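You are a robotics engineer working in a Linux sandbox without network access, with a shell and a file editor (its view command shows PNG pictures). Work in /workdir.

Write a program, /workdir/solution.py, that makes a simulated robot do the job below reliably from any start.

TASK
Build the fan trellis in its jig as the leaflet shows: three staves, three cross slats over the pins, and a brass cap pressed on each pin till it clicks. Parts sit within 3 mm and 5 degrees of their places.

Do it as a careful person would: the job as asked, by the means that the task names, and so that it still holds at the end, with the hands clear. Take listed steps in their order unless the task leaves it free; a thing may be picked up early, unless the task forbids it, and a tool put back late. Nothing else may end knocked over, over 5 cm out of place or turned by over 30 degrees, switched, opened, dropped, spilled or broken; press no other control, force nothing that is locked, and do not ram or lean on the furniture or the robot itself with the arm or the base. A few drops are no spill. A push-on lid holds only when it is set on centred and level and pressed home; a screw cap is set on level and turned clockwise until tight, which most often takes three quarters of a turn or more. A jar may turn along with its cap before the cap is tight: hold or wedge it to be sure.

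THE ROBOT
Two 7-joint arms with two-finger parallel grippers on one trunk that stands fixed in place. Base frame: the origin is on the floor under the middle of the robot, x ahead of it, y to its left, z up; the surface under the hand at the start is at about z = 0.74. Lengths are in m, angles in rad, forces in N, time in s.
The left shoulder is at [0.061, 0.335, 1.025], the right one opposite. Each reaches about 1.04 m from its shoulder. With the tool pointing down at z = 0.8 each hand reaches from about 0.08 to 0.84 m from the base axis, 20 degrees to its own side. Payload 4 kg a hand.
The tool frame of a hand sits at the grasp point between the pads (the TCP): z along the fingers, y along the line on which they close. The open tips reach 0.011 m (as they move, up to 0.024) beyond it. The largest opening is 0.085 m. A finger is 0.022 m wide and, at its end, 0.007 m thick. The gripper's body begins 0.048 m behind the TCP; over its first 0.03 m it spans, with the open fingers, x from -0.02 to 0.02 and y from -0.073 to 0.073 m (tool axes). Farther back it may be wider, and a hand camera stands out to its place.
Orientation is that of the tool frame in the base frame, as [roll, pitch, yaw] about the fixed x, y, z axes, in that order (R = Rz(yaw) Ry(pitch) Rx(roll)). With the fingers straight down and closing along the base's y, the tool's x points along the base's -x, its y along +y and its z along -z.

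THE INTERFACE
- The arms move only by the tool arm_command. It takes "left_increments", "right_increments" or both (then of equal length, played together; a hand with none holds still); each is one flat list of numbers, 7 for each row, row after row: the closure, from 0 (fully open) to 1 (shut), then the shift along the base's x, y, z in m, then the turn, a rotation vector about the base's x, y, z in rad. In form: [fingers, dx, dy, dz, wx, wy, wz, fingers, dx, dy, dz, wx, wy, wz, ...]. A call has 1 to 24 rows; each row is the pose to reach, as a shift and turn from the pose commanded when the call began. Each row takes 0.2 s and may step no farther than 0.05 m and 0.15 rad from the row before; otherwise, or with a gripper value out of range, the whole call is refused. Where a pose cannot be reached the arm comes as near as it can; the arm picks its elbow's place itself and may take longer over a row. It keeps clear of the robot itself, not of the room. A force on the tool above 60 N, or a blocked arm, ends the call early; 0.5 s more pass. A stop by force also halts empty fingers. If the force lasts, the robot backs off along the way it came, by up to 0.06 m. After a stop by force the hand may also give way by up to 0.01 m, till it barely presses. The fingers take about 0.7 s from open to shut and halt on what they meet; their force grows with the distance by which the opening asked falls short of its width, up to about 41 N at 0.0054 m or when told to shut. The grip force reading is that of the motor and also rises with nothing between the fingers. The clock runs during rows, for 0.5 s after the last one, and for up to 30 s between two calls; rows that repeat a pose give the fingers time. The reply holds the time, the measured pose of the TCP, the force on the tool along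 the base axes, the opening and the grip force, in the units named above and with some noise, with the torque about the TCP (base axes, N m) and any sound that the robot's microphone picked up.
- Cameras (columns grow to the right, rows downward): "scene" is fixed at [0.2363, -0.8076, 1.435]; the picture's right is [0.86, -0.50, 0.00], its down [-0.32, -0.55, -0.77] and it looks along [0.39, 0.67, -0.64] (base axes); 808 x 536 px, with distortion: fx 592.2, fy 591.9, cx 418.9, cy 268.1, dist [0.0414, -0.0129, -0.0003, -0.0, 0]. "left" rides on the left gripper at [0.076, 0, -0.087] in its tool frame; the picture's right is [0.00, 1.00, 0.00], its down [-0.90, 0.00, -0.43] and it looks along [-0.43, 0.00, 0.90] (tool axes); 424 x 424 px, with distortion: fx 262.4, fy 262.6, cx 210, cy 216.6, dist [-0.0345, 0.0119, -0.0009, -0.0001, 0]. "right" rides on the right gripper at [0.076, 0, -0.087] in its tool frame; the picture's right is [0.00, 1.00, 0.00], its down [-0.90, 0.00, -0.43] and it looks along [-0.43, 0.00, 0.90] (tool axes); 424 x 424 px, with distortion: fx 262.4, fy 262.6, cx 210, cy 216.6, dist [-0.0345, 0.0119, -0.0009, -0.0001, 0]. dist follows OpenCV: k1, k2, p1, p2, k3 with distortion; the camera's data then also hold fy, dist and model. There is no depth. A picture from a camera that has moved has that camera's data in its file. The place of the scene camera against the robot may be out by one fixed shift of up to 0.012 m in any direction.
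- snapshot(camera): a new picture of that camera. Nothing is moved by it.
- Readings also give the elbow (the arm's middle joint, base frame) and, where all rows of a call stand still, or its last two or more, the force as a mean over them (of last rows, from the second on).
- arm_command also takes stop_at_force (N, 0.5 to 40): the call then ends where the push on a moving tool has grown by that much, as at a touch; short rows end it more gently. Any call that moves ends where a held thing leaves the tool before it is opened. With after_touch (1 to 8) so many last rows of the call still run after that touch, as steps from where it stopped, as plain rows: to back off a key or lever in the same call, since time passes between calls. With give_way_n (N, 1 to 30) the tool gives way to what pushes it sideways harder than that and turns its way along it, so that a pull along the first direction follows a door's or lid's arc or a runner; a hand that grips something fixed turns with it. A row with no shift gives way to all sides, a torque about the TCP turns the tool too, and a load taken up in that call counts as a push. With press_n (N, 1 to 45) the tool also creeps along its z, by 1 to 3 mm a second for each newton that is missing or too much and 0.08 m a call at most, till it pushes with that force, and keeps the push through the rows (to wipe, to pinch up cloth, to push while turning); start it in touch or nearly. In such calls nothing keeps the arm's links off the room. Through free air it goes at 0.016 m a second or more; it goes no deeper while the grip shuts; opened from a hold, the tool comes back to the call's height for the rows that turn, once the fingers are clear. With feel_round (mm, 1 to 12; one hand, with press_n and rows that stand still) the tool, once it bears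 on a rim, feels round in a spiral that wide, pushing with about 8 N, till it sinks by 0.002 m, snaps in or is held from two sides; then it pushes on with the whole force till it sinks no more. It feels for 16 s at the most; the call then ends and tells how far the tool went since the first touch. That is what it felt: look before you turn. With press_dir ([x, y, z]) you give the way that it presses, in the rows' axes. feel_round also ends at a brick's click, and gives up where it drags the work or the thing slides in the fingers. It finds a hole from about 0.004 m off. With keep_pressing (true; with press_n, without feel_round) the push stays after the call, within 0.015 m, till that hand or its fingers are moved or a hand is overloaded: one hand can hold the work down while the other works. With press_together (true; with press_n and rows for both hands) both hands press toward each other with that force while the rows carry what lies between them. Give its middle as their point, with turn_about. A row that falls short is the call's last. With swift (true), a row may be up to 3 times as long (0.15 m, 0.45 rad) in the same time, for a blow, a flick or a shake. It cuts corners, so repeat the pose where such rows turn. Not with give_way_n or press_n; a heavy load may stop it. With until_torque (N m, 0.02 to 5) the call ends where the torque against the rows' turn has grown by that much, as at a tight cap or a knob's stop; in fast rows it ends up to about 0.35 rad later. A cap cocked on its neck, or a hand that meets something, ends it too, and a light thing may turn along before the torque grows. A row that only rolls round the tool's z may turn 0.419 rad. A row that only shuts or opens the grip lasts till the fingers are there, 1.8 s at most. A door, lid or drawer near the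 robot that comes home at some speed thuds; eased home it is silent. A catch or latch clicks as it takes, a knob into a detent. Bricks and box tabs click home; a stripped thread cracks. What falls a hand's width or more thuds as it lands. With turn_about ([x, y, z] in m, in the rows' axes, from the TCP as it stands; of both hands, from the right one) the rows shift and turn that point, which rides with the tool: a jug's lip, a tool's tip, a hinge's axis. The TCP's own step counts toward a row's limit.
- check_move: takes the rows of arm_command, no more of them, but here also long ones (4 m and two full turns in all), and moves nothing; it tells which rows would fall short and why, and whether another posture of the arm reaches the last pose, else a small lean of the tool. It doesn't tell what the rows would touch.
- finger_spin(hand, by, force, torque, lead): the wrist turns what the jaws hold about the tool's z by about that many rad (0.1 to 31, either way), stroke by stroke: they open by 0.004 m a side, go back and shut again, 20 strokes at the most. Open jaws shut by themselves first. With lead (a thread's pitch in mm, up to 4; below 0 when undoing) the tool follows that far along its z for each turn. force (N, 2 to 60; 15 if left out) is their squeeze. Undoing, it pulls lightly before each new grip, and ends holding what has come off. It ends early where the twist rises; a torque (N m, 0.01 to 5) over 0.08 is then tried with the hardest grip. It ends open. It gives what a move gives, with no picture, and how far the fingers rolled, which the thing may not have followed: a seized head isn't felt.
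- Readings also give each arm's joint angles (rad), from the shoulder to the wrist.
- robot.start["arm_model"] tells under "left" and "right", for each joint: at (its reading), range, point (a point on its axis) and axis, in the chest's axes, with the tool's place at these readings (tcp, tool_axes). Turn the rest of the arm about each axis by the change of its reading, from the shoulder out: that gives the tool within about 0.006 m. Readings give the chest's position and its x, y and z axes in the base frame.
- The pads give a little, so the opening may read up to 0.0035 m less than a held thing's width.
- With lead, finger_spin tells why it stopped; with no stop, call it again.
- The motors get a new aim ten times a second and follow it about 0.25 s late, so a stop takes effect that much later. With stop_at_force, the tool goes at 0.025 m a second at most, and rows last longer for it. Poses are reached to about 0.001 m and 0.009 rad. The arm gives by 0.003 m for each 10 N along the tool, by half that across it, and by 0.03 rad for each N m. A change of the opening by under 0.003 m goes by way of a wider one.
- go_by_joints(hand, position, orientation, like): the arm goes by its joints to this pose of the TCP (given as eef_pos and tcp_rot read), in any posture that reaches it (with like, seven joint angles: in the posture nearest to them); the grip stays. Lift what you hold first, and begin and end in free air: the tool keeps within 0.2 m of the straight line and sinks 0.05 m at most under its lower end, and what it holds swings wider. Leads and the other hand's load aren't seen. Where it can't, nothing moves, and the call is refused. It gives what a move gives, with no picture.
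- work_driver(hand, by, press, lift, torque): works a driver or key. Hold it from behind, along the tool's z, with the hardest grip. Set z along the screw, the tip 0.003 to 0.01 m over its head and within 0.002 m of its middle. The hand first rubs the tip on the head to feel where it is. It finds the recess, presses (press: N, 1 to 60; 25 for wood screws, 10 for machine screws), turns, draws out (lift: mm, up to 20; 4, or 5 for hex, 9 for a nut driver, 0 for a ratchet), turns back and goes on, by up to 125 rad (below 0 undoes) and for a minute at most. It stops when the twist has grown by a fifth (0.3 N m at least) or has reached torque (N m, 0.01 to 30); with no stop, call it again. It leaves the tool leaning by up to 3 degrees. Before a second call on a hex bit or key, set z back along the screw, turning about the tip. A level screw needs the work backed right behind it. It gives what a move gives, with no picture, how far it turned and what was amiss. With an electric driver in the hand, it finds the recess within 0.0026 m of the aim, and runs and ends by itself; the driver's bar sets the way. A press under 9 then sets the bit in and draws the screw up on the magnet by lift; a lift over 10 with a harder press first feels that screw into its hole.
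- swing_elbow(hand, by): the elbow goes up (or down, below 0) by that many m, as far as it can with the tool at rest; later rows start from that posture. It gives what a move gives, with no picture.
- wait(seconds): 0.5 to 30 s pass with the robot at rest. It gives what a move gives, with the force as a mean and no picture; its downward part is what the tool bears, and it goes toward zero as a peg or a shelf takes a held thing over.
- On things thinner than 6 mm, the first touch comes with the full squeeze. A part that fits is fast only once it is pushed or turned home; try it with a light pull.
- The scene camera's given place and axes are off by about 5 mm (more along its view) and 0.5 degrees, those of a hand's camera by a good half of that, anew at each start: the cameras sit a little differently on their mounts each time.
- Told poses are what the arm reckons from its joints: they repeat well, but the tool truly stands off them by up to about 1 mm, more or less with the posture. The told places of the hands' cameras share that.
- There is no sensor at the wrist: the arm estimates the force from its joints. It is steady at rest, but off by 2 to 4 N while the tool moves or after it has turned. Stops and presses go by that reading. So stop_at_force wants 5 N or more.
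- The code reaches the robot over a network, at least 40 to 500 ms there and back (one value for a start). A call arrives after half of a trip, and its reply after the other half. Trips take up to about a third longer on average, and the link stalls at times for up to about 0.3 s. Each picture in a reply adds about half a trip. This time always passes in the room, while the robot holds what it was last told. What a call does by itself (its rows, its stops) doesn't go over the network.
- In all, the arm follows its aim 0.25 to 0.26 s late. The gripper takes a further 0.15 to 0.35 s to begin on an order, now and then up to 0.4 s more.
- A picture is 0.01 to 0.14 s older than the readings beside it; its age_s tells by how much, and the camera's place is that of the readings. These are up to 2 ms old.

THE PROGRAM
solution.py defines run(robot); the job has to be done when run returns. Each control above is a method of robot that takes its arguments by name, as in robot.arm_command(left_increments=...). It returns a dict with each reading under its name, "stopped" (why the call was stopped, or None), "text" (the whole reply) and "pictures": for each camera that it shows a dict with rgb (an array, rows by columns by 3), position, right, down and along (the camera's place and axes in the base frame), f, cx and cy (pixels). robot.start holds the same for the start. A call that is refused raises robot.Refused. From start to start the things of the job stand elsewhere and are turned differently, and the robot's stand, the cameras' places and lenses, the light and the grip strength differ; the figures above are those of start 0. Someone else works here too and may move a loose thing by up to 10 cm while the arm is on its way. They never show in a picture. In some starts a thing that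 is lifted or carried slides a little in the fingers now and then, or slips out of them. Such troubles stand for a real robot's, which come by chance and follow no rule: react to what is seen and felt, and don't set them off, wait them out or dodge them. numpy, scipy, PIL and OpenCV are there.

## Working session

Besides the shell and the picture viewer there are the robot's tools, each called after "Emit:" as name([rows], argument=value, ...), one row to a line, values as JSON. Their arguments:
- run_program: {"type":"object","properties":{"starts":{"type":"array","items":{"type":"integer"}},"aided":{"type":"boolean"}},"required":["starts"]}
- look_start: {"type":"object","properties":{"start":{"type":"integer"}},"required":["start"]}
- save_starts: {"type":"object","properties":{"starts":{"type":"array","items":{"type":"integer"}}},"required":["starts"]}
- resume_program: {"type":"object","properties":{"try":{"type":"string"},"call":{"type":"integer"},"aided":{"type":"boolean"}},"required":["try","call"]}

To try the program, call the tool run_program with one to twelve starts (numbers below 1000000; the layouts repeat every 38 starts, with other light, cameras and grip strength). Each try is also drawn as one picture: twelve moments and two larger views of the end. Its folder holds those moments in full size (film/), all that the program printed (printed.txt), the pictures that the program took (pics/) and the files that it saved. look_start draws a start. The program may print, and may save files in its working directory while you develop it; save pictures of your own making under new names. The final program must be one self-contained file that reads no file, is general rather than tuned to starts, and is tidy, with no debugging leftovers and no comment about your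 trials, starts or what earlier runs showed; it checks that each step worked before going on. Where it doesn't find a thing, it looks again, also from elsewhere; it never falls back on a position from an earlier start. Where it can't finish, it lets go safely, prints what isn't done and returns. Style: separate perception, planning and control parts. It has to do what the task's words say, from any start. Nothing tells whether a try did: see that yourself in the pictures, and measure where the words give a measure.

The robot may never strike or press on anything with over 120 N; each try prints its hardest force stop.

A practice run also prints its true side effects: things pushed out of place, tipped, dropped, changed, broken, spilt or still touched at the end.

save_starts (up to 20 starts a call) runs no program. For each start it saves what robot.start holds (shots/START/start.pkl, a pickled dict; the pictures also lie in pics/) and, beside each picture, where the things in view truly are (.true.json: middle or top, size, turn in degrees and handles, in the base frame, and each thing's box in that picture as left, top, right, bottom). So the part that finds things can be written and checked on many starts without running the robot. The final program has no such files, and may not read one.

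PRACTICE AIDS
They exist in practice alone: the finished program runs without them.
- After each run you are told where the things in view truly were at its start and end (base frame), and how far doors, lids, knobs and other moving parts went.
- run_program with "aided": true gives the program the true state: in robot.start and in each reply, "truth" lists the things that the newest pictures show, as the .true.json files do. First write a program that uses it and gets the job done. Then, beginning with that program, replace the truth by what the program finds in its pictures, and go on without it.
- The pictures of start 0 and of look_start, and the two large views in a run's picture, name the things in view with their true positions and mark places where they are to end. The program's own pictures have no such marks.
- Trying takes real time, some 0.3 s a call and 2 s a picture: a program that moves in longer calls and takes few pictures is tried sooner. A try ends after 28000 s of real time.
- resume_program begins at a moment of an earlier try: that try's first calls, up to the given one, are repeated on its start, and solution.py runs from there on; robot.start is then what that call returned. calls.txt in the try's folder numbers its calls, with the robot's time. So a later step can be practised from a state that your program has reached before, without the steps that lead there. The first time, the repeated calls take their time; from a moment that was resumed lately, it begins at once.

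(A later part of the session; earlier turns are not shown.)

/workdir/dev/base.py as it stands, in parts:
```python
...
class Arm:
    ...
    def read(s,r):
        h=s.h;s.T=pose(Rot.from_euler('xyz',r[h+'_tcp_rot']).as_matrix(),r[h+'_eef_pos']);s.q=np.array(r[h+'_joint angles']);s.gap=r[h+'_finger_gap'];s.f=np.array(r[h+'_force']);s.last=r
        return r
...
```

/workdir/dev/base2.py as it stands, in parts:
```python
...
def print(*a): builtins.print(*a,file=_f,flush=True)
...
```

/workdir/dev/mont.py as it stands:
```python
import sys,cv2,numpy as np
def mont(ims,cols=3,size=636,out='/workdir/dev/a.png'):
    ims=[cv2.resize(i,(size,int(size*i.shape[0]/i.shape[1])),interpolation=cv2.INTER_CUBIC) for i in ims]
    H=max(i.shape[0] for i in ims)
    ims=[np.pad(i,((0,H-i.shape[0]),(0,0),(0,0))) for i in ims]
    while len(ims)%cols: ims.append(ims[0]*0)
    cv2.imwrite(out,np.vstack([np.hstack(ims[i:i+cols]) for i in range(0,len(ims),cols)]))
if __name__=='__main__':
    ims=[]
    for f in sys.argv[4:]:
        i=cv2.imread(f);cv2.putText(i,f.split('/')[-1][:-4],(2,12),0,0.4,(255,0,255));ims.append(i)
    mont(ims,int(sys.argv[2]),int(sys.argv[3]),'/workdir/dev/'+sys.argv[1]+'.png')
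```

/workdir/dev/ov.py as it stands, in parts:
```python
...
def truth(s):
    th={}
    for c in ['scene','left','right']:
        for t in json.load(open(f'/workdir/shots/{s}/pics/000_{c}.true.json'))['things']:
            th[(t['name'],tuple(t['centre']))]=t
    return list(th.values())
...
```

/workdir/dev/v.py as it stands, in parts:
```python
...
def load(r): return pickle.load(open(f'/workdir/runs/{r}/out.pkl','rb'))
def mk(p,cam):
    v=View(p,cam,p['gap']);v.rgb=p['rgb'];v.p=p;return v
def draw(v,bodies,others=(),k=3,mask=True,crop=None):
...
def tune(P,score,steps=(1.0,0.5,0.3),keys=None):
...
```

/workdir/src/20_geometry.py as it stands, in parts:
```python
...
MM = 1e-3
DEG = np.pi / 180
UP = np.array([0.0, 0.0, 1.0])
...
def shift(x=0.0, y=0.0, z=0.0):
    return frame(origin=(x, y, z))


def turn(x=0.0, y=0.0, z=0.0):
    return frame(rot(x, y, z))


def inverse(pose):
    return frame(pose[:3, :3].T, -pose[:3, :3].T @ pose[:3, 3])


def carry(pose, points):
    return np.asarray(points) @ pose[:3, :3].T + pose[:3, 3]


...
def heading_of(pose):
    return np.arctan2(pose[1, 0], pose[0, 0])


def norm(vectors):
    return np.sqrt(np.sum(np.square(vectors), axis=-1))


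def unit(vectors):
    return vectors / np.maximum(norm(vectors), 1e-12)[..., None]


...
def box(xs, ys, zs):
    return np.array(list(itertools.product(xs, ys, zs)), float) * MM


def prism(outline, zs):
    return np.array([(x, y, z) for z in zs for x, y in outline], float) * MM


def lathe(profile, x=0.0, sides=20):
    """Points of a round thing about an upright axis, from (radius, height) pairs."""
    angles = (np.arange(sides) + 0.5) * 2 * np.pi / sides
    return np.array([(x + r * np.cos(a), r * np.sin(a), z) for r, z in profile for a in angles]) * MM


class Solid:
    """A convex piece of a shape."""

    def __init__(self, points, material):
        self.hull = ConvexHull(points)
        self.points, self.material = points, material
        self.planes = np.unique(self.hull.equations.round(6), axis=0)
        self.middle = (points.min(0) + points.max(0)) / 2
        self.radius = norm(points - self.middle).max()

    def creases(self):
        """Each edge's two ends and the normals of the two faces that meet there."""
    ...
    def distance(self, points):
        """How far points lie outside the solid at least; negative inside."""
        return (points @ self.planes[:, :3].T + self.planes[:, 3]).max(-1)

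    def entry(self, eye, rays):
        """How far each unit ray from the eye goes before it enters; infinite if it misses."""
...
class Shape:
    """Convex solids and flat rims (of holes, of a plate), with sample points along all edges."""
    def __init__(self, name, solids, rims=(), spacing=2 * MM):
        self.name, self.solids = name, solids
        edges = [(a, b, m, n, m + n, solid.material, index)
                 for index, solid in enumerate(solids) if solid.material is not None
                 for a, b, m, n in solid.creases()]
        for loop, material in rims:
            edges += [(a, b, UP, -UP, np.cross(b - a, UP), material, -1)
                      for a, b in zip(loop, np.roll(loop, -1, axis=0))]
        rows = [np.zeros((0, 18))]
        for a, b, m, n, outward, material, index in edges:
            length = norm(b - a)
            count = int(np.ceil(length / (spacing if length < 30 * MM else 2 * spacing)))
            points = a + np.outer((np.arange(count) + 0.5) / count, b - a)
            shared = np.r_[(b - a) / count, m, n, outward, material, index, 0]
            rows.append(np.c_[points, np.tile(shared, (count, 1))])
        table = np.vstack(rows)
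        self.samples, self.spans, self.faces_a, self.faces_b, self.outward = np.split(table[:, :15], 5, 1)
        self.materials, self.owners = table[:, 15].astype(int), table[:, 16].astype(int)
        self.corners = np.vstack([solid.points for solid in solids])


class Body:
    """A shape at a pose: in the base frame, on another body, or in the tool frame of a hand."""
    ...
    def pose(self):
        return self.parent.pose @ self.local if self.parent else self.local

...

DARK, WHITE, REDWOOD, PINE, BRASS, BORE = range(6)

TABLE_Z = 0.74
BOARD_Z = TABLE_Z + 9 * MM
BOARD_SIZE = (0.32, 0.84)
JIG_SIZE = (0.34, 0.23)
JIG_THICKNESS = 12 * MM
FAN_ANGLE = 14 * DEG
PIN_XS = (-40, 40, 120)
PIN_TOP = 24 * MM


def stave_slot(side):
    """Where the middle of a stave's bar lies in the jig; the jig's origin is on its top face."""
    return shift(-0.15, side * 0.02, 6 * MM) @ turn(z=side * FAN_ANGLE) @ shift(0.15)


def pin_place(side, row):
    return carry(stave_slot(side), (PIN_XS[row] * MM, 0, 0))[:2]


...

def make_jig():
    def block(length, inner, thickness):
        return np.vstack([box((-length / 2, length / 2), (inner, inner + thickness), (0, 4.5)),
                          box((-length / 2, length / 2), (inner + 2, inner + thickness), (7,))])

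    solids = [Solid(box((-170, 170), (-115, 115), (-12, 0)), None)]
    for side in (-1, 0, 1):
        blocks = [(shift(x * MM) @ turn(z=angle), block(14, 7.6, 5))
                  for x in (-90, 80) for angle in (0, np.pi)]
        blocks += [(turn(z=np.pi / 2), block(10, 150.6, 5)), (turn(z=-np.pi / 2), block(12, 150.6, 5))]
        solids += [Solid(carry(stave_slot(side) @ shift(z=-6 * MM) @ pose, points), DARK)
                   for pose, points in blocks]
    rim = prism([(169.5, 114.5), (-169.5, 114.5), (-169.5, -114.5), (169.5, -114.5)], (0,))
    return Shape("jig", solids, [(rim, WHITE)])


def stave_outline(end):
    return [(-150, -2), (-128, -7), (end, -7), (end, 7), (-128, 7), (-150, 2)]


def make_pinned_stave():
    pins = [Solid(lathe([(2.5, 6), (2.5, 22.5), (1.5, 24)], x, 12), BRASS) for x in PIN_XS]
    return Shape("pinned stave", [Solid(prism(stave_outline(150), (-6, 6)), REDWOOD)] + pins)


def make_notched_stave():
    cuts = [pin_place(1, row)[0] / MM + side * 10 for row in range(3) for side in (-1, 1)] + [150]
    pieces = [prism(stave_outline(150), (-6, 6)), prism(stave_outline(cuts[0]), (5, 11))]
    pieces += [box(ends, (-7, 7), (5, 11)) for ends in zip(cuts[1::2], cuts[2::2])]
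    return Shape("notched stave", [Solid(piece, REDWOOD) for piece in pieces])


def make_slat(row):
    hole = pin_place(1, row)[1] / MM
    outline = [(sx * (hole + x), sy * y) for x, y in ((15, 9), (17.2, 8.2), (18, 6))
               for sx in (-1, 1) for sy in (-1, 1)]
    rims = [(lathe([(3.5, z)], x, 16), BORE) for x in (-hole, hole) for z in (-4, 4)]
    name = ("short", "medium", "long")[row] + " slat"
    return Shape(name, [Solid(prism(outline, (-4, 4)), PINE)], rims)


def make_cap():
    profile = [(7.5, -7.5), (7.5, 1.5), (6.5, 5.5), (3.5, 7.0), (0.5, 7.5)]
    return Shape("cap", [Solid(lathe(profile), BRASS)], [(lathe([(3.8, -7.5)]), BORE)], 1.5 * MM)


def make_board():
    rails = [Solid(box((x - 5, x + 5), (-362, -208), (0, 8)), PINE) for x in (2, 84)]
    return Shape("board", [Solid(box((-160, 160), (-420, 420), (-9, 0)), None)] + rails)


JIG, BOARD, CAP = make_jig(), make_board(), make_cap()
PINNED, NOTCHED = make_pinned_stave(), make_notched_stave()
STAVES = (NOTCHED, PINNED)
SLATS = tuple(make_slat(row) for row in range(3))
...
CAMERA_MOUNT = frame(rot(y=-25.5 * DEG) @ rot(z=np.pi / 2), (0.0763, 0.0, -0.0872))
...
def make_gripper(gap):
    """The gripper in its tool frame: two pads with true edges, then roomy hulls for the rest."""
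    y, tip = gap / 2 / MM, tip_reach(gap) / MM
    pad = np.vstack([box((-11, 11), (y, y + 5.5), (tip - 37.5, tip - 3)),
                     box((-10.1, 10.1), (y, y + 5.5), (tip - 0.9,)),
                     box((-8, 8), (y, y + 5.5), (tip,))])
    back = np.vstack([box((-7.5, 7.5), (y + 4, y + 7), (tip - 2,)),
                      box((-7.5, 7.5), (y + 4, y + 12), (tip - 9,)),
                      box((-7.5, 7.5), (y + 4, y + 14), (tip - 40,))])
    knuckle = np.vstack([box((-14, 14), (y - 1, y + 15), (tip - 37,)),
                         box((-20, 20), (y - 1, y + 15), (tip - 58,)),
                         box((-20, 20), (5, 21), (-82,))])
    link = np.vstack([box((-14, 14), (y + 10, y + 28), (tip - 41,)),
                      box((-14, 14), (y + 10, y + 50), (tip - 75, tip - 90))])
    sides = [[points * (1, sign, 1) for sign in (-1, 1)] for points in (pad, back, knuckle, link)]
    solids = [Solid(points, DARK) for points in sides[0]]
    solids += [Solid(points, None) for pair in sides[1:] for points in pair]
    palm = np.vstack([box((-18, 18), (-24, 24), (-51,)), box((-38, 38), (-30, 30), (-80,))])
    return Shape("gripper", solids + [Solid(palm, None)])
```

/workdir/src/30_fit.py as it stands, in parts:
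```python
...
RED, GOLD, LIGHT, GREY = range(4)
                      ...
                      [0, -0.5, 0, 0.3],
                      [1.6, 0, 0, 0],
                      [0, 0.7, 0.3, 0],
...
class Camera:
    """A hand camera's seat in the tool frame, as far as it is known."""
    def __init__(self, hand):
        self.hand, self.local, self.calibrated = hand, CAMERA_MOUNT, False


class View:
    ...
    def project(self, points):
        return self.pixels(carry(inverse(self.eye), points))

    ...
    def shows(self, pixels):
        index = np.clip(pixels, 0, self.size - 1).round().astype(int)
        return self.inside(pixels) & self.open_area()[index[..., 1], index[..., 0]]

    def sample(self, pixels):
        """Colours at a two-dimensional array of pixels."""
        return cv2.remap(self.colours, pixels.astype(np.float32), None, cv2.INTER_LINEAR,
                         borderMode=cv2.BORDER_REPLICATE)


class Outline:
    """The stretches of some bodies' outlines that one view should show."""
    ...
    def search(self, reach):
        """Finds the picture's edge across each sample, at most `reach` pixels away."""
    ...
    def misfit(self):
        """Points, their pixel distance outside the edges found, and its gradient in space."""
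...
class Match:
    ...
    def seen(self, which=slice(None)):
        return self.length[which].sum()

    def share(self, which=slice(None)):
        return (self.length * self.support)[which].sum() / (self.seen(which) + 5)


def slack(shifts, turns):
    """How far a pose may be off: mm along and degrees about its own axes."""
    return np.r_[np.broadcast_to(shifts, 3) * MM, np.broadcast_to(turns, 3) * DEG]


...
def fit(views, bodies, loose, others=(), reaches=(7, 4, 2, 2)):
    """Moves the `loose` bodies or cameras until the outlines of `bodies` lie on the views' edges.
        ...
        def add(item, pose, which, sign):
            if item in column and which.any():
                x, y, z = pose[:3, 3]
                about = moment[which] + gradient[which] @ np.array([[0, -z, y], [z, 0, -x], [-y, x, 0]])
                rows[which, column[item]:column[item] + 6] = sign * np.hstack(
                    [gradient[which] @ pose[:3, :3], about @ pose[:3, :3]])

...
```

```bash
cd /workdir; python3 - <<'E'
import re
s=open('src/20_geometry.py').read()
s=s.replace("shift(-0.15, side * 0.02, 6 * MM)","shift(-0.148, side * 0.02, 6 * MM)")
a=s.index("def make_jig");b=s.index("def stave_outline")
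s=s[:a]+'''def make_jig():
    def block(length, inner):
        return np.vstack([box((-length / 2, length / 2), (inner, inner + 5.4), (0, 4.4)),
                          box((-length / 2, length / 2), (inner + 2.3, inner + 5.4), (7.3,))])

    blocks = [(shift(x * MM) @ turn(z=angle), block(13, 7.6)) for x in (-91.3, 81.3) for angle in (0, np.pi)]
    blocks += [(turn(z=np.pi / 2), block(11.2, 151.4)), (turn(z=-np.pi / 2), block(13, 151.4))]
    solids = [Solid(box((-170, 170), (-115, 115), (-12, 0)), None)]
    solids += [Solid(carry(stave_slot(side) @ shift(z=-6 * MM) @ pose, points), DARK)
               for side in (-1, 0, 1) for pose, points in blocks]
    rim = prism([(169.8, 114.7), (-169.8, 114.7), (-169.8, -114.7), (169.8, -114.7)], (-0.9,))
    return Shape("jig", solids, [(rim, WHITE)])


'''+s[b:]
open('src/20_geometry.py','w').write(s)
E
cat > dev/t3.py <<'E'
exec(open('/workdir/dev/v.py').read())
cal=pickle.load(open('dev/cal.pkl','rb'))
def tpose(t,z): return shift(*t['centre'][:2],z)@turn(z=t['yaw']*DEG)
V={}
for (r,h),(c,T) in cal.items():
    cam=Camera(h);cam.local=c
    for p in load(r):
        if p['hand']==h: V.setdefault((r,p['tag']),[]).append(mk(p,cam))
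RS=['004_start33','004_start4','004_start9']
# fingers
def mg(P,gap):
    y=gap/2/MM+P['dy'];tip=P['tip']-P['L']*5+np.sqrt((P['L']*5)**2-(y-P['y0'])**2);r=P['r'];x0,x1=P['x0'],P['x1'];t=P['t']
    pad=np.vstack([box((x0,x1),(y,y+t),(tip-37.5,tip-r))]+[box((x0+r-r*np.cos(a),x1-r+r*np.cos(a)),(y,y+t),(tip-r+r*np.sin(a),)) for a in np.radians([30,60,90])])
    back=box((-7.5,7.5),(y+4,y+12),(tip-4,tip-60))
    return Shape('gripper',[Solid(pad*(1,s,1),DARK) for s in (-1,1)])
def sg(P):
    s=[]
    for r in RS:
        for v in V[r,'finger']:
            if v.gap<0.01: continue
            o=Outline(v,[Body(mg(P,v.gap),np.eye(4),hand='x')],());o.search(4);miss=o.misfit()[1];s.append((o.length*o.strength*np.exp(-(miss/2)**2)).sum()/o.length.sum())
    return np.mean(s)
if 'f' in sys.argv[1]: tune(dict(dy=0,tip=24,L=11.44,y0=5.5,r=3,x0=-11,x1=11,t=5.5),sg,(0.7,0.5,0.4,0.3),['dy','tip','y0','r','x0','t'])
def ol(P,end): return [(-150, -P['tw']), (P['tx'], -P['w']), (end, -P['w']), (end, P['w']), (P['tx'], P['w']), (-150, P['tw'])]
def mp(P):
    pins=[Solid(lathe([(P['r'],6),(P['r'],P['ch']),(P['r2'],24)],P[k],12),BRASS) for k in ('p0','p1','p2')]
    return Shape('p',[Solid(prism(ol(P,150),(-6,6)),REDWOOD)]+pins)
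def mn(P):
    cuts=[P[k]+s*P['nw'] for k in ('n0','n1','n2') for s in (-1,1)]+[150]
    return Shape('n',[Solid(x,REDWOOD) for x in [prism(ol(P,150),(-6,6)),prism(ol(P,cuts[0]),(5,11))]+[box(e,(-P['w'],P['w']),(5,11)) for e in zip(cuts[1::2],cuts[2::2])]])
def ms(P):
    outline=[(sx*(P['l']-x),sy*(P['w']-y)) for x,y in ((P['c'],0),(P['c']*.29,P['c']*.29),(0,P['c'])) for sx in (-1,1) for sy in (-1,1)]
    return Shape('s',[Solid(prism(outline,(-4,4)),PINE)],[(lathe([(P['r'],z)],x,16),BORE) for x in (-P['h'],P['h']) for z in (-4,4)])
def mc(P): return Shape('c',[Solid(lathe([(P['r0'],-7.5),(P['r1'],P['z1']),(P['r2'],P['z2']),(3.5,P['z3']),(0.5,P['z4'])]),BRASS)],[(lathe([(P['b'],-7.5)]),BORE)],1.5*MM)
def go(name,tag,z,maker,P,keys=None,yaw=0):
    B=[]
    for r in RS:
        W=V[r,tag];tr={tuple(t['centre']):t for v in W for t in v.p['truth']}.values()
        oth=[Body(PINNED,tpose(t,0.755)) for t in tr if 'stave' in t['name']]
        for t in tr:
            if name not in t['name']: continue
            vs=[v for v in W if norm(v.eye[:3,3]-t['centre'])<(0.17 if tag=='cap' else 0.33)]
            if len(vs)<3: continue
            T=tpose(t,z or t['centre'][2])@turn(z=yaw)
            if t['tilt']>120:T=T@turn(np.pi)
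            elif t['tilt']>30:
                c=[]
                for a in range(12):
                    b=Body(CAP,T@turn(z=a*np.pi/6)@turn(np.pi/2));c.append((fit(vs,[b],{b:(b.local,slack(3,15))}).share(),b.local))
                print([round(x[0],2) for x in c]);T=max(c,key=lambda x:x[0])[1]
            B.append([vs,T,t,[b for b in oth if norm(b.place-T[:3,3])>0.01]])
    def sc(P,upd=False):
        S=maker(P);s=[]
        for d in B:
            b=Body(S,d[1]);m=fit(d[0],[b],{b:(d[1],slack(3,(2,2,2)))},d[3],(5,3,2,2) if upd else (3,2));s.append(m.share())
            if upd:
                d[1]=b.local
                if upd>1:print(name,round(m.share(),2),(b.place-d[2]['centre'])*1e3,b.pose[:3,2]/DEG,round(heading_of(b.pose)/DEG-d[2]['yaw'],2))
        return np.mean(s)
    sc(P,1);tune(P,sc,(0.7,),keys);sc(P,1);tune(P,sc,(0.4,0.3),keys);sc(P,2)
if 'p' in sys.argv[1]:
    go('pinned','stave',0.755,mp,dict(tw=2,tx=-128,w=7,r=2.5,ch=22.5,r2=1.5,p0=-40,p1=40,p2=120))
    go('notched','stave',0.755,mn,dict(tw=2,tx=-128,w=7,nw=10,n0=-43.3,n1=34.4,n2=112))
    for n,h in (('short',46.6),('long',85.3)): go(n,'slat',0.761,ms,dict(l=h+18,w=9,c=3,r=3.5,h=h),yaw=np.pi/2)
if 'c' in sys.argv[1]:
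    go('cap','cap',0,mc,dict(r0=7.5,r1=7.5,z1=1.5,r2=6.5,z2=5.5,z3=7,z4=7.5,b=3.8))
E
python3 dev/t3.py fc > /tmp/o1 & python3 dev/t3.py p | grep -v "^0.[74]"; wait; grep -v "^0.[74]" /tmp/o1 | sed 's/np.float64//g'
```

```text
0.3 0.8333693563074087 {'tw': 2.37, 'tx': -127.51, 'w': 7.52, 'r': 2.86, 'ch': 21.55, 'r2': 1.55, 'p0': -40.6, 'p1': 39.95, 'p2': 120.37}
pinned 0.85 [-0.05  0.12 -7.41] [ 0.09  0.62 57.29] 0.1
pinned 0.83 [ 0.62  0.31 -7.5 ] [ 0.69  1.64 57.27] 0.1
pinned 0.85 [ 0.85  0.24 -7.58] [-0.17 -0.77 57.29] 0.46
pinned 0.86 [ 0.5   0.77 -7.79] [ 0.06 -1.09 57.29] 0.07
pinned 0.85 [ 0.85  0.06 -7.27] [-0.3   0.8  57.29] 0.38
pinned 0.78 [-0.01  0.65 -7.83] [-0.2  -0.42 57.29] 0.08
0.3 0.8255371711774045 {'tw': 2.77, 'tx': -126.23, 'w': 7.91, 'nw': 9.48, 'n0': -43.73, 'n1': 34.52, 'n2': 112.52}
notched 0.81 [-0.2   0.61 -0.52] [-0.1  -1.96 57.26] 0.08
notched 0.85 [ 0.42  0.37 -1.21] [-0.11  1.16 57.28] 0.11
notched 0.82 [-0.02  0.44 -0.3 ] [-0.05 -1.81 57.27] 0.12
0.3 0.8716184620032933 {'l': 64.78, 'w': 9.32, 'c': 4.16, 'r': 4.19, 'h': 46.54}
short 0.87 [-0.38  0.33  0.11] [ 0.03  2.65 57.23] 89.97
short 0.89 [-0.07  0.61 -0.39] [-0.07 -0.56 57.29] 90.03
short 0.85 [ 1.03 -1.8   2.13] [-0.22  1.86 57.27] 89.85
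0.3 0.8921533232796942 {'l': 103.34, 'w': 9.43, 'c': 4.17, 'r': 4.21, 'h': 84.94}
long 0.9 [-0.53  0.52  0.53] [-0.32 -3.17 57.21] 90.09
long 0.92 [-0.16  0.72  0.07] [-0.3  -0.32 57.29] 90.12
long 0.86 [ 0.54 -1.61  3.02] [-0.71 -2.95 57.22] 90.07
0.5 0.5067192789628568 {'dy': 0.15, 'tip': 23.99, 'L': 11.44, 'y0': 5.77, 'r': 5.36, 'x0': -10.76, 'x1': 11, 't': 6.19}
0.3 0.5110231791731307 {'dy': 0.16, 'tip': 24.26, 'L': 11.44, 'y0': 5.88, 'r': 5.73, 'x0': -10.87, 'x1': 11, 't': 6.29}
[(0.68), (0.53), (0.35), (0.45), (0.36), (0.87), (0.87), (0.82), (0.37), (0.46), (0.46), (0.66)]
[(0.82), (0.78), (0.37), (0.44), (0.4), (0.54), (0.6), (0.54), (0.29), (0.37), (0.41), (0.81)]
[(0.52), (0.53), (0.27), (0.35), (0.35), (0.6), (0.72), (0.58), (0.36), (0.39), (0.32), (0.38)]
0.3 0.8527770850049476 {'r0': 7.14, 'r1': 7.29, 'z1': 2.73, 'r2': 6.33, 'z2': 5.7, 'z3': 7.31, 'z4': 7.39, 'b': 4.01}
cap 0.88 [-0.55  0.23 -0.1 ] [-15.19  55.24  -0.79] -180.72
cap 0.83 [-0.94  0.09  0.29] [-0.64  1.3  57.28] 0.16
cap 0.91 [-0.25  0.03  0.36] [-0.87 -0.41 57.29] -0.19
cap 0.88 [-0.31  0.5   0.09] [-1.7   1.23 57.26] 0.49
cap 0.85 [ 0.58  0.66 -0.59] [56.76  7.35  2.64] 0.05
cap 0.86 [0.26 0.42 0.37] [ 0.1  -0.62 57.29] 1.89
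cap 0.77 [ 0.33  0.16 -0.36] [  1.44  -1.01 -57.27] 0.58
cap 0.89 [-0.39  0.41 -0.79] [-1.57  0.87 57.27] -0.31
cap 0.89 [ 1.47 -1.31  2.24] [-1.03  0.73 57.28] 0.95
cap 0.82 [ 0.99 -1.63  1.49] [-2.57  1.53 57.22] -0.11
cap 0.89 [ 1.6  -1.35  2.19] [-0.96 -0.86 57.28] 0.43
cap 0.78 [ 2.16 -1.03  1.45] [-54.44 -17.43   3.98] -178.61
```

```bash
cd /workdir; python3 - <<'E'
s=open('src/20_geometry.py').read()
def rep(a,b):
    global s
    assert a in s,a
    s=s.replace(a,b)
rep('''    """A convex piece of a shape."""

    def __init__(self, points, material):''','''    """A convex piece of a shape. One that is not `edged` hides things but is not looked for."""

    def __init__(self, points, material, edged=True):''')
rep("self.points, self.material = points, material","self.points, self.material, self.edged = points, material, edged")
rep("if solid.material is not None","if solid.edged")
rep('''        for loop, material in rims:
            edges += [(a, b, UP, -UP, np.cross(b - a, UP), material, -1)
                      for a, b in zip(loop, np.roll(loop, -1, axis=0))]
        rows = [np.zeros((0, 18))]''','''        edges += [(a, b, UP, -UP, np.cross(b - a, UP), material, -1)
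                  for line, material in rims for a, b in zip(line, line[1:])]
        rows = []''')
rep("material, index, 0]","material, index]")
rep('''class Solid:''','''def closed(line):
    return np.vstack([line, line[:1]])


def rectangle(x, y, z):
    return closed(prism([(x, y), (-x, y), (-x, -y), (x, -y)], (z,)))


class Solid:''')
rep("DARK, WHITE, REDWOOD, PINE, BRASS, BORE = range(6)","DARK, WHITE, GREEN, REDWOOD, PINE, BRASS, HOLLOW = range(7)")
rep("(-12, 0)), None)","(-12, 0)), WHITE, edged=False)")
rep('''    rim = prism([(169.8, 114.7), (-169.8, 114.7), (-169.8, -114.7), (169.8, -114.7)], (-0.9,))
    return Shape("jig", solids, [(rim, WHITE)])''','''    return Shape("jig", solids, [(rectangle(169.8, 114.7, -0.9), WHITE)])''')
rep("[(2.5, 6), (2.5, 22.5), (1.5, 24)]","[(2.6, 6), (2.6, 21.6), (1.4, 24)]")
rep("cuts = [pin_place(1, row)[0] / MM + side * 10 for row in range(3) for side in (-1, 1)] + [150]","cuts = [(x + 150) * np.cos(FAN_ANGLE) - 150 + side * 9.6 for x in PIN_XS for side in (-1, 1)] + [150]")
rep('''    return Shape("notched stave", [Solid(piece, REDWOOD) for piece in pieces])''','''    rims = [(prism([(x, y), (x, -y)], (11,)), HOLLOW) for x, y in zip(cuts[:-1], itertools.cycle((6, -6)))]
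    return Shape("notched stave", [Solid(piece, REDWOOD) for piece in pieces], rims)''')
rep("((15, 9), (17.2, 8.2), (18, 6))","((14.2, 9), (16.9, 7.9), (18, 5.2))")
rep("(lathe([(3.5, z)], x, 16), BORE)","(closed(lathe([(4, z)], x, 16)), HOLLOW)")
rep("[(7.5, -7.5), (7.5, 1.5), (6.5, 5.5), (3.5, 7.0), (0.5, 7.5)]","[(7.4, -7.5), (7.4, 2.6), (6.4, 5.7), (3.5, 7.3), (0.5, 7.5)]")
rep("(lathe([(3.8, -7.5)]), BORE)","(closed(lathe([(4, -7.5)])), HOLLOW)")
rep('''    return Shape("board", [Solid(box((-160, 160), (-420, 420), (-9, 0)), None)] + rails)''','''    plate = Solid(box((-160, 160), (-420, 420), (-9, 0)), PINE, edged=False)
    return Shape("board", [plate] + rails, [(rectangle(160, 420, 0), GREEN)])''')
rep('''    pad = np.vstack([box((-11, 11), (y, y + 5.5), (tip - 37.5, tip - 3)),
                     box((-10.1, 10.1), (y, y + 5.5), (tip - 0.9,)),
                     box((-8, 8), (y, y + 5.5), (tip,))])
    back = np.vstack([box((-7.5, 7.5), (y + 4, y + 7), (tip - 2,)),
                      box((-7.5, 7.5), (y + 4, y + 12), (tip - 9,)),
                      box((-7.5, 7.5), (y + 4, y + 14), (tip - 40,))])
    knuckle = np.vstack([box((-14, 14), (y - 1, y + 15), (tip - 37,)),
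                         box((-20, 20), (y - 1, y + 15), (tip - 58,)),
                         box((-20, 20), (5, 21), (-82,))])
    link = np.vstack([box((-14, 14), (y + 10, y + 28), (tip - 41,)),
                      box((-14, 14), (y + 10, y + 50), (tip - 75, tip - 90))])''','''    rounding = [(11, 37.5), (11, 5.5), (10.3, 2.7), (8.2, 0.6), (5.5, -0.1)]
    pad = np.vstack([box((-x, x), (y + 0.1, y + 6.4), (tip - z,)) for x, z in rounding])
    back = np.vstack([box((-7.5, 7.5), (y + 4, y + 12), (tip - 7,)),
                      box((-7.5, 7.5), (y + 4, y + 13), (tip - 40,))])
    knuckle = np.vstack([box((-12, 12), (y + 1, y + 15), (tip - 37,)),
                         box((-18, 18), (y, y + 15), (tip - 60,)),
                         box((-18, 18), (6, 21), (-82,))])
    link = np.vstack([box((-12, 12), (y + 10, y + 30), (tip - 44,)),
                      box((-12, 12), (y + 10, y + 46), (tip - 75, tip - 90))])''')
rep("Solid(points, None) for pair","Solid(points, DARK, edged=False) for pair")
rep('''    palm = np.vstack([box((-18, 18), (-24, 24), (-51,)), box((-38, 38), (-30, 30), (-80,))])
    return Shape("gripper", solids + [Solid(palm, None)])''','''    palm = np.vstack([box((-15, 15), (-24, 24), (-52,)), box((-38, 38), (-30, 30), (-80,))])
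    return Shape("gripper", solids + [Solid(palm, DARK, edged=False)])''')
rep("BOARD_SIZE = (0.32, 0.84)\nJIG_SIZE = (0.34, 0.23)\nJIG_THICKNESS = 12 * MM\n","JIG_Z = BOARD_Z + 12 * MM\n")
rep("PIN_TOP = 24 * MM\n","")
open('src/20_geometry.py','w').write(s)
s=open('src/30_fit.py').read()
rep("                      [1.6, 0, 0, 0],","                      [-1.6, 0, 0, 0],\n                      [1.6, 0, 0, 0],")
rep('''        return (self.length * self.support)[which].sum() / (self.seen(which) + 5)
''','''        return (self.length * self.support)[which].sum() / (self.seen(which) + 5)

    def evidence(self, which=slice(None)):
        return (self.length * (self.support - 0.5))[which].sum()
''')
rep("self.hand, self.local, self.calibrated = hand, CAMERA_MOUNT, False","self.hand, self.local = hand, CAMERA_MOUNT")
open('src/30_fit.py','w').write(s)
E
cat > src/40_detect.py <<'E'
CAMERA_SLACK = slack((3, 3, 5), 0.3)


def calibrate(views, jig=None):
    """Finds a camera's true seat from the finger pads in its pictures, and from the jig if given."""
    camera = views[0].camera
    pads = Body(make_gripper(views[0].gap), np.eye(4), hand=camera.hand)
    if jig is None:
        loose = {camera: (CAMERA_MOUNT, CAMERA_SLACK * (1, 1, 1, 0.1, 0.1, 1))}
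        return fit(views, [pads], loose, reaches=(24, 14, 8, 4, 2)).share()
    loose = {camera: (CAMERA_MOUNT, CAMERA_SLACK), jig: (jig.local, slack(5, 2))}
    return fit(views, [pads, jig], loose, reaches=(5, 3, 2, 2)).share()


class TopView:
    """Several views laid out on the work surface: rows run along x, columns along y."""

    CORNER = np.array([0.16, -0.76])
    CELL = 2 * MM
    SIZE = (430, 760)

    def __init__(self, views):
        grid = np.dstack([*(np.indices(self.SIZE) * self.CELL + self.CORNER[:, None, None]),
                          np.full(self.SIZE, JIG_Z - 3 * MM)]).astype(np.float32)
        sums, weights = np.zeros((*self.SIZE, 4), np.float32), np.full(self.SIZE, 1e-9, np.float32)
        for camera in dict.fromkeys(view.camera for view in views):
            layers = []
            for view in (v for v in views if v.camera is camera):
                pixels = view.project(grid)
                steep = (view.eye[2, 3] - JIG_Z) / norm(grid - view.eye[:3, 3])
                layers.append((view.sample(pixels), view.shows(pixels) * steep ** 16))
            table, board = self._references(np.vstack([colours[weight > 0][::7] for colours, weight in layers]))
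            for colours, weight in layers:
                sums += self._classes(colours, table, board) * weight[..., None]
                weights += weight
        self.known = (weights > 1e-8).astype(np.float32)
        self.green, self.white, self.dark, self.redwood = cv2.split(sums / weights[..., None])

    @staticmethod
    def _references(colours):
        """The colours of the table and of the green board in one camera."""
        low, high = np.percentile(colours[:, RED], (3, 75))
        level = (colours[:, RED] - low) / (high - low)
        return np.median(colours[level > 0.75], 0), np.median(colours[level < 0.25], 0)

    @staticmethod
    def _classes(colours, table, board):
        span = max(table[RED] - board[RED], 0.15)
        redness = (colours[..., RED] - board[RED]) / span
        blue = colours[..., LIGHT] - colours[..., GOLD]
        pale = np.clip((0.65 * min(board[GOLD], table[GOLD]) - colours[..., GOLD]) / 0.05 + 0.5, 0, 1)
        white = pale * np.clip((blue - table[LIGHT] + table[GOLD] + 0.15) / 0.2, 0, 1)
        green = np.clip((0.45 - redness) / 0.2, 0, 1) * (1 - white)
        disc = cv2.getStructuringElement(cv2.MORPH_ELLIPSE, (17, 17))
        dark = np.clip(cv2.morphologyEx(colours[..., LIGHT], cv2.MORPH_BLACKHAT, disc) - 0.3, 0, 1) * (redness < 0.9)
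        ridge = cv2.morphologyEx(redness, cv2.MORPH_TOPHAT, disc)
        redwood = np.clip(np.minimum(redness - 1.1, ridge - 0.15) / 0.35, 0, 1)
        return np.dstack([green, white, dark, redwood])

    def best(self, layers, angles, coarse=1):
        """For each cell the best score of some templates over all angles, and the angle that has it.

        A layer is a map and its template: convex polygons, each with its total weight.
        """
        cell = self.CELL * coarse
        radius = int(max(norm(p[:, :2]).max() for _, template in layers for p, _ in template) / cell) + 2
        maps = [cv2.blur(image.astype(np.float32), (2 * coarse - 1,) * 2)[::coarse, ::coarse] for image, _ in layers]
        top, top_angle = np.full(maps[0].shape, -np.inf), np.zeros(maps[0].shape)
        for angle in angles:
            score = 0
            for image, (_, template) in zip(maps, layers):
                kernel = np.zeros((2 * radius + 1,) * 2, np.float32)
                for polygon, weight in template:
                    corners = (carry(turn(z=angle), polygon)[:, 1::-1] / cell + radius) * 16
                    patch = cv2.fillConvexPoly(np.zeros_like(kernel), cv2.convexHull(corners.astype(np.int32)), 1, shift=4)
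                    kernel += patch * (weight / patch.sum())
                score = score + cv2.filter2D(image, -1, kernel, borderType=cv2.BORDER_CONSTANT)
            top_angle[score > top] = angle
            top = np.maximum(top, score)
        return top, top_angle

    def peaks(self, layers, angles, coarse=1, apart=(0.1, 0.1)):
        """Yields the score and the pose at z = 0 of the best matches, the best first."""
        top, top_angle = self.best(layers, angles, coarse)
        places = np.dstack(np.indices(top.shape)) * self.CELL * coarse + self.CORNER
        while top.max() > 0:
            index = np.unravel_index(top.argmax(), top.shape)
            pose = shift(*places[index]) @ turn(z=top_angle[index])
            yield top[index], pose
            top[np.all(np.abs((places - places[index]) @ pose[:2, :2]) < apart, -1)] = 0


def showing(views, body, most=3):
    """The views that show most of a body, from nearest."""
    points = carry(body.pose, body.shape.samples[::7])
    worth = [view.shows(view.project(points)).mean() / norm(view.eye[:3, 3] - body.place) for view in views]
    return [views[i] for i in np.argsort(worth)[::-1][:most] if worth[i] > 0]


def refine(views, body, give, others=(), reaches=(7, 4, 2, 2)):
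    return fit(views, [body], {body: (body.local, give)}, others, reaches)


def find_board(top, views):
    template = [(rectangle(160, 420, 0), 1.0)]
    for _, pose in itertools.islice(top.peaks([(top.green, template)], np.arange(-12, 13, 2) * DEG, 2), 1):
        board = Body(BOARD, pose @ shift(z=BOARD_Z))
        if refine(views, board, slack((10, 10, 0.1), (0.01, 0.01, 2)), reaches=(12, 6, 3)).share() > 0.25:
            return board
    return None


def find_jig(top, views, built=()):
    """The jig's pose; `built` are the shapes and poses of what already lies in it."""
    plate = [(rectangle(170, 115, 0), 2.0), (rectangle(186, 131, 0), -1.4)]
    blocks = [(solid.points, 1 / 18) for solid in JIG.solids[1:]]
    layers = [(top.white - 0.3 * top.known, plate), (top.dark, blocks)]
    found = []
    for _, pose in itertools.islice(top.peaks(layers, np.arange(0, 360, 3) * DEG, 2), 3):
        for way in (0, np.pi):
            jig = Body(JIG, pose @ shift(z=JIG_Z) @ turn(z=way))
            parts = [Body(shape, local, jig) for shape, local in built]
            match = refine(showing(views, jig, 4), jig, slack((10, 10, 1), (1, 1, 4)), parts, (12, 7, 4, 2, 2))
            found.append((min(match.share(match.material == DARK), match.share()), jig.local))
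        share, pose = max(found, key=lambda f: f[0])
        if share > 0.45:
            return pose
    return None


def resting_z(points, below):
    """The height of the highest surface under each point, among the table and some bodies."""
    heights = np.full(len(points), TABLE_Z)
    sky = np.r_[points[:, :2].mean(0), 100.0]
    rays = unit(np.c_[points[:, :2], heights] - sky)
    for body in below:
        back = inverse(body.pose)
        for solid in body.shape.solids:
            heights = np.maximum(heights, sky[2] + rays[:, 2] * solid.entry(carry(back, sky), rays @ back[:3, :3].T))
    return heights


def telling(match):
    """How well the parts of a stave that tell its kind and its way round are borne out."""
    ends = np.abs(match.local[:, 0]) > 125 * MM
    return match.evidence(ends | (match.material != REDWOOD)) + 0.15 * match.evidence()


def identify_stave(views, pose, others, rolls=(0,)):
    """The kind of stave and its pose that best explain a bar seen at about this pose."""
    found = []
    for shape, way, roll in itertools.product(STAVES, (0, np.pi), rolls):
        stave = Body(shape, pose @ turn(z=way) @ turn(x=roll))
        match = refine(views, stave, slack((6, 4, 1.5), (1, 1, 2)), others)
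        found.append((telling(match), match.share(), stave))
    return max(found, key=lambda f: f[0])[1:]


def find_staves(top, views, known):
    bar = [(rectangle(150, 5, 0), 1.0)]
    bar += [(rectangle(150, 2, 0) + (0, side * 15 * MM, 0), -0.3) for side in (-1, 1)]
    bar += [(rectangle(8, 5, 0) + (side * 160 * MM, 0, 0), -0.05) for side in (-1, 1)]
    staves = []
    for score, pose in itertools.islice(top.peaks([(top.redwood, bar)], np.arange(0, 180, 2) * DEG, apart=(0.2, 0.012)), 8):
        if score < 0.25:
            break
        if any(b.shape in STAVES and norm(b.place[:2] - pose[:2, 3]) < 10 * MM for b in known + staves):
            continue
        pose = pose @ shift(z=resting_z(carry(pose, box((-20, 0, 20), (0,), (0,))), known).max() + 6 * MM)
        share, stave = identify_stave(showing(views, Body(PINNED, pose)), pose, known + staves)
        if share > 0.5 and not any(overlap(stave, other) for other in known + staves):
            staves.append(stave)
    return staves


def overlap(body, other):
    """Whether two bodies claim much the same room, so that they cannot both be there."""
    axis = np.outer(np.linspace(-0.9, 0.9, 19), (body.shape.corners[:, 0].max(), 0, 0))
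    inside = other.shape.solids[0].distance(carry(inverse(other.pose) @ body.pose, axis)) < 1 * MM
    return other.shape not in (JIG, BOARD) and inside.mean() > 0.3


def spots(view, image, diameter, least, heights):
    """Places of round bright spots of about this diameter, at the heights that a function gives."""
    sigma = 0.3 * diameter * view.focal[0] / (view.eye[2, 3] - JIG_Z)
    response = cv2.GaussianBlur(image, (0, 0), sigma) - cv2.GaussianBlur(image, (0, 0), 2.5 * sigma)
    rows, columns = np.nonzero((response > least) & (response >= cv2.dilate(response, np.ones((7, 7)))))
    pixels = np.c_[columns, rows].astype(float)
    keep = view.shows(pixels)
    if not keep.any():
        return []
    rays = np.c_[(pixels[keep] - view.centre) / view.focal, np.ones(keep.sum())]
    for _ in range(3):
        rays[:, :2] += (pixels[keep] - view.pixels(rays)) / view.focal
    rays, eye = rays @ view.eye[:3, :3].T, view.eye[:3, 3]
    places = eye + rays * ((JIG_Z - eye[2]) / np.minimum(rays[:, 2:], -0.1))
    places = eye + rays * ((heights(places) - eye[2])[:, None] / np.minimum(rays[:, 2:], -0.1))
    return list(zip(response[rows, columns][keep], places))


def distinct(found, apart):
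    """The places of the strongest spots on the work surface, one for each cluster."""
    places = []
    for _, place in sorted(found, key=lambda f: -f[0]):
        cell = (place[:2] - TopView.CORNER) / TopView.CELL
        if np.all((cell > 0) & (cell < TopView.SIZE)) and all(norm(place[:2] - p[:2]) > apart for p in places):
            places.append(place)
    return places


def find_slats(views, known, shapes):
    """Slats are told by two dark holes the right way apart, then by their outline."""
    holes = distinct([spot for view in views for spot in spots(
        view, -view.colours[..., LIGHT], 7 * MM, 0.15, lambda p: np.full(len(p), JIG_Z))], 4 * MM)
    ring = lathe([(6.5, 0)], sides=10)

    def ringed(place):
        view = min((v for v in views if v.shows(v.project(place))), key=lambda v: norm(v.eye[:3, 3] - place))
        light = view.sample(view.project(np.vstack([place, place + ring]))[None])[0, :, LIGHT]
        return np.sort(light[1:])[1] - light[0] > 0.2 and np.ptp(np.sort(light[1:])[2:]) < 0.6

    holes = [hole for hole in holes if ringed(hole)]
    slats = []
    for shape in shapes:
        spacing, found = 2 * pin_place(1, SLATS.index(shape))[1], []
        for a, b in itertools.combinations(holes, 2):
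            if abs(norm(a - b) - spacing) < 2 * MM + 0.05 * spacing:
                pose = shift(*(a + b)[:2] / 2) @ turn(z=np.arctan2(*(a - b)[1::-1]))
                under = resting_z(np.linspace(a, b, 41), known)
                slat = Body(shape, pose @ shift(z=(under[:21].max() + under[20:].max()) / 2 + 4 * MM))
                match = refine(showing(views, slat, 2), slat, slack((4, 4, 2), (1, 2, 3)), known, (5, 3, 2))
                ends = (np.abs(match.local[:, 0]) > spacing / 2) & (match.material == PINE)
                found.append((min(match.share(), match.share(ends), match.share(match.material == HOLLOW)), slat))
        share, slat = max(found, key=lambda f: f[0], default=(0, None))
        if share > 0.4:
            slats.append(slat)
    return slats


def find_caps(views, known):
    """Brass spots that are no pins and no known caps, as upright caps, the plainest first."""
    found = [spot for view in views for spot in spots(
        view, view.colours[..., GOLD] - 0.7 * np.maximum(view.colours[..., RED], 0), 15 * MM, 0.13,
        lambda p: resting_z(p, known) + 7.5 * MM)]
    brass = [carry(body.pose, solid.middle) for body in known for solid in body.shape.solids if solid.material == BRASS]
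    caps = []
    for place in distinct(found, 11 * MM)[:40]:
        if any(norm(place[:2] - p[:2]) < 10 * MM for p in brass):
            continue
        cap = Body(CAP, shift(*place))
        share = refine(showing(views, cap, 2), cap, slack((4, 4, 2), 0.1), known, (4, 3, 2)).share()
        if share > 0.45 and all(norm(cap.place - other.place) > 10 * MM for _, other in caps):
            caps.append((share, cap))
    return [cap for _, cap in sorted(caps, key=lambda c: -c[0])]


E
cat > dev/t4.py <<'E'
exec(open('/workdir/dev/v.py').read())
from ov import truth
for s in eval(sys.argv[1]):
    d=pickle.load(open(f'shots/{s}/start.pkl','rb'));T=truth(s);V=[];t0=time.time()
    o=f'{s}'
    for h in ('left','right'):
        p=d['pictures'][h];p['gap']=d[h+'_finger_gap'];v=mk(p,Camera(h));V.append(v);o+=' %.2f'%calibrate([v])
    def cmp(b):
        k=b.shape.name.split()[0];c=[t for t in T if k in t['name']]
        if not c: return f' {k}?'
        t=min(c,key=lambda t:norm(b.place[:2]-t['centre'][:2]));e=norm(b.place[:2]-t['centre'][:2])*1e3
        a=(heading_of(b.pose)/DEG-t['yaw']+180)%360-180
        if k in('short','medium','long','board'):a=a%180-90
        if k=='cap':return f' c{e:.0f}' if e<8 else f' c!{b.place}'
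        return f' {k[:2]}{e:.0f}'+(f'/{a:.0f}!' if abs(a)>2 else '')
    top=TopView(V);b=find_board(top,V);j=find_jig(top,V)
    K=[x for x in (b,Body(JIG,j) if j is not None else None) if x]
    K+=find_staves(top,V,K);K+=find_slats(V,K,SLATS);K+=find_caps(V,K)
    print(o+''.join(cmp(x) for x in K),round(time.time()-t0,1),flush=True)
mont([(np.dstack([top.white,top.green,top.redwood])*200+top.dark[...,None]*100).clip(0,255).astype(np.uint8)]+[draw(v,K) for v in V],3,640)
E
python3 dev/t4.py "range(19,38)" > /tmp/o1 & python3 dev/t4.py "range(19)"; wait; cat /tmp/o1; python3 -c "
import pickle,glob
S=set()
for f in glob.glob('runs/00[345]*/out.pkl'):
  for p in pickle.load(open(f,'rb')):
    for t in p['truth']:
      if not any(k in t['name'] for k in ('cap','stave','slat','jig','board')): S.add(str((f[5:16],t['name'],t['centre'],t['size'],t['foot_top_z'])))
print(*sorted(S),sep='\n')"
```

```text
0 0.81 0.78 bo2 ji2 no1 pi1 pi1 c2 c1 c1 c4 c0 c2 3.2
1 0.68 0.84 bo1 ji2 no3 pi1 c0 c0 c1 c2 2.8
2 0.79 0.75 bo1 ji1 no2 pi3 pi2 c1 c1 c2 c1 c2 c1 3.2
3 0.73 0.84 bo3 ji2 pi3 no131/-176! no4 c2 c3 c5 c4 3.5
4 0.63 0.84 bo1 ji0 no118/4! no3 pi6 me92/-29! c2 c0 c1 c1 c6 c1 3.5
5 0.77 0.83 bo4 ji2 pi1 no2 pi1 c4 c4 c4 c5 c4 c3 2.8
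6 0.71 0.81 bo1 ji1 pi5 no4 pi4 c1 c1 c1 c2 c4 c1 3.1
7 0.71 0.75 bo1 ji1 pi3 no140/176! no2 c1 c1 c0 3.1
8 0.68 0.75 bo2 ji2 no4 pi8 pi8 c2 c2 c2 c2 c3 c2 3.8
9 0.84 0.82 bo1 ji1 pi3 pi3 no2 c2 c2 c3 c2 c3 c2 3.6
10 0.69 0.84 bo1 ji2 pi76 pi4 no4 lo528/25! c2 c2 c3 c3 c3 c5 2.6
11 0.76 0.78 bo2 ji2 pi2 no35/-180! pi1 c3 c3 c3 c3 c3 3.3
12 0.83 0.75 bo1 ji1 pi2 no0 c1 c0 c1 c2 c3 c1 3.5
13 0.74 0.83 bo1 ji1 pi1 pi80 c2 c1 c1 c1 c2 c2 2.9
14 0.70 0.86 bo9 ji2 pi4 pi5 no3 c2 c2 c1 c2 2.8
15 0.83 0.80 bo1 ji1 no1 pi1 pi1 c1 c2 c2 c2 c2 c1 2.6
16 0.80 0.79 bo1 ji1 no2 pi2 pi3 c1 c1 c1 c1 c1 3.6
17 0.82 0.75 bo1 ji1 no1 pi2 pi9 c3 c5 c5 c6 3.0
18 0.84 0.83 bo1 ji2 pi4 pi77 c1 c2 c0 c2 c1 c1 2.8
19 0.71 0.83 bo1 ji1 pi2 pi78 no2 c1 c1 c0 c1 c0 c1 3.2
20 0.80 0.82 bo0 ji1 no2 pi3 no180/145! c3 c1 c2 c1 c1 c0 3.0
21 0.82 0.75 bo2 ji2 no3 pi3 pi2 c1 c1 c2 c4 c2 2.8
22 0.76 0.75 bo2 ji3 pi3 pi3 no4 c2 c1 c1 3.5
23 0.78 0.76 bo2 ji1 no2 pi1 no137/-10! me100/-37! lo89/-13! c5 c2 c3 c![ 0.72 -0.48  0.77] c3 3.7
24 0.79 0.82 bo2 ji1 pi2 pi1 no1 lo626 c1 c2 c1 c1 c1 c1 2.7
25 0.74 0.75 bo2 ji1 pi1 pi80 no3 c2 c2 c2 c1 c1 c2 3.6
26 0.85 0.79 bo1 ji1 pi2 pi3 no4 c2 c2 c2 c3 c1 c5 c![ 0.95 -0.21  0.75] 3.4
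27 0.75 0.75 bo0 ji1 pi2 no3 pi81 sh530 c0 c1 c3 c5 c1 c1 3.9
28 0.83 0.82 bo1 ji2 pi3 pi2 no9 c1 c2 c1 c2 c1 2.8
29 0.81 0.81 bo1 ji1 pi1 no65 no2 c5 c2 c3 c0 c2 2.7
30 0.74 0.76 bo0 ji1 no107/-5! no2 pi62/-175! c3 c1 c0 c1 c1 3.2
31 0.83 0.81 bo2 ji2 pi3 no2 pi2 c1 c1 c4 c2 c1 c2 3.7
32 0.81 0.75 bo1 ji1 pi1 no31/-180! pi1 sh292/-37! c2 c1 3.0
33 0.73 0.80 bo1 ji0 pi3 no119/166! c1 c1 c2 c2 c2 c1 2.8
34 0.78 0.76 bo2 ji1 no2 pi1 pi1 c1 c0 c1 c1 c1 c2 2.6
35 0.64 0.73 bo1 ji1 no1 pi2 pi2 lo716/19! c1 c0 c1 c2 c2 c1 3.5
36 0.68 0.82 board? ji2 pi2 no33/-180! pi2 c4 c3 c1 c1 c1 3.2
37 0.85 0.81 bo2 ji2 no1 pi3 pi1 c1 c4 c2 c2 c2 c3 3.1
('003_start0/', 'fern green pothos', [0.947, 0.474, 0.838], [0.145, 0.128, 0.184], [0.746, 0.93])
('003_start0/', 'grey glazed pot', [0.945, 0.47, 0.78], [0.088, 0.088, 0.08], [0.74, 0.82])
('003_start0/', 'silver flecked pothos', [0.947, -0.584, 0.838], [0.139, 0.131, 0.183], [0.746, 0.929])
('003_start0/', 'trellis leaflet', [0.937, -0.23, 0.873], [0.42, 0.193, 0.265], [0.74, 1.005])
('004_start33', 'fern green pothos', [0.947, 0.574, 0.838], [0.145, 0.128, 0.184], [0.746, 0.93])
('004_start33', 'grey glazed pot', [0.945, 0.57, 0.78], [0.088, 0.088, 0.08], [0.74, 0.82])
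('004_start33', 'rust glazed pot', [0.945, -0.49, 0.78], [0.088, 0.088, 0.08], [0.74, 0.82])
('004_start33', 'silver flecked pothos', [0.947, -0.484, 0.838], [0.139, 0.131, 0.183], [0.746, 0.929])
('004_start33', 'trellis leaflet', [0.937, -0.13, 0.873], [0.42, 0.193, 0.265], [0.74, 1.005])
('004_start4/', 'fern green pothos', [0.947, 0.574, 0.838], [0.145, 0.128, 0.184], [0.746, 0.93])
('004_start4/', 'grey glazed pot', [0.945, 0.57, 0.78], [0.088, 0.088, 0.08], [0.74, 0.82])
('004_start4/', 'rust glazed pot', [0.945, -0.49, 0.78], [0.088, 0.088, 0.08], [0.74, 0.82])
('004_start4/', 'silver flecked pothos', [0.947, -0.484, 0.838], [0.139, 0.131, 0.183], [0.746, 0.929])
('004_start4/', 'trellis leaflet', [0.939, -0.146, 0.873], [0.42, 0.193, 0.265], [0.74, 1.005])
('004_start9/', 'fern green pothos', [0.947, 0.574, 0.838], [0.145, 0.128, 0.184], [0.746, 0.93])
('004_start9/', 'grey glazed pot', [0.945, 0.57, 0.78], [0.088, 0.088, 0.08], [0.74, 0.82])
('004_start9/', 'rust glazed pot', [0.945, -0.49, 0.78], [0.088, 0.088, 0.08], [0.74, 0.82])
('004_start9/', 'silver flecked pothos', [0.947, -0.484, 0.838], [0.139, 0.131, 0.183], [0.746, 0.929])
('004_start9/', 'trellis leaflet', [0.947, -0.145, 0.873], [0.42, 0.193, 0.265], [0.74, 1.005])
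('005_start33', 'fern green pothos', [0.947, 0.574, 0.838], [0.145, 0.128, 0.184], [0.746, 0.93])
('005_start33', 'rust glazed pot', [0.945, -0.49, 0.78], [0.088, 0.088, 0.08], [0.74, 0.82])
('005_start33', 'silver flecked pothos', [0.947, -0.484, 0.838], [0.139, 0.131, 0.183], [0.746, 0.929])
('005_start33', 'trellis leaflet', [0.937, -0.13, 0.873], [0.42, 0.193, 0.265], [0.74, 1.005])
```

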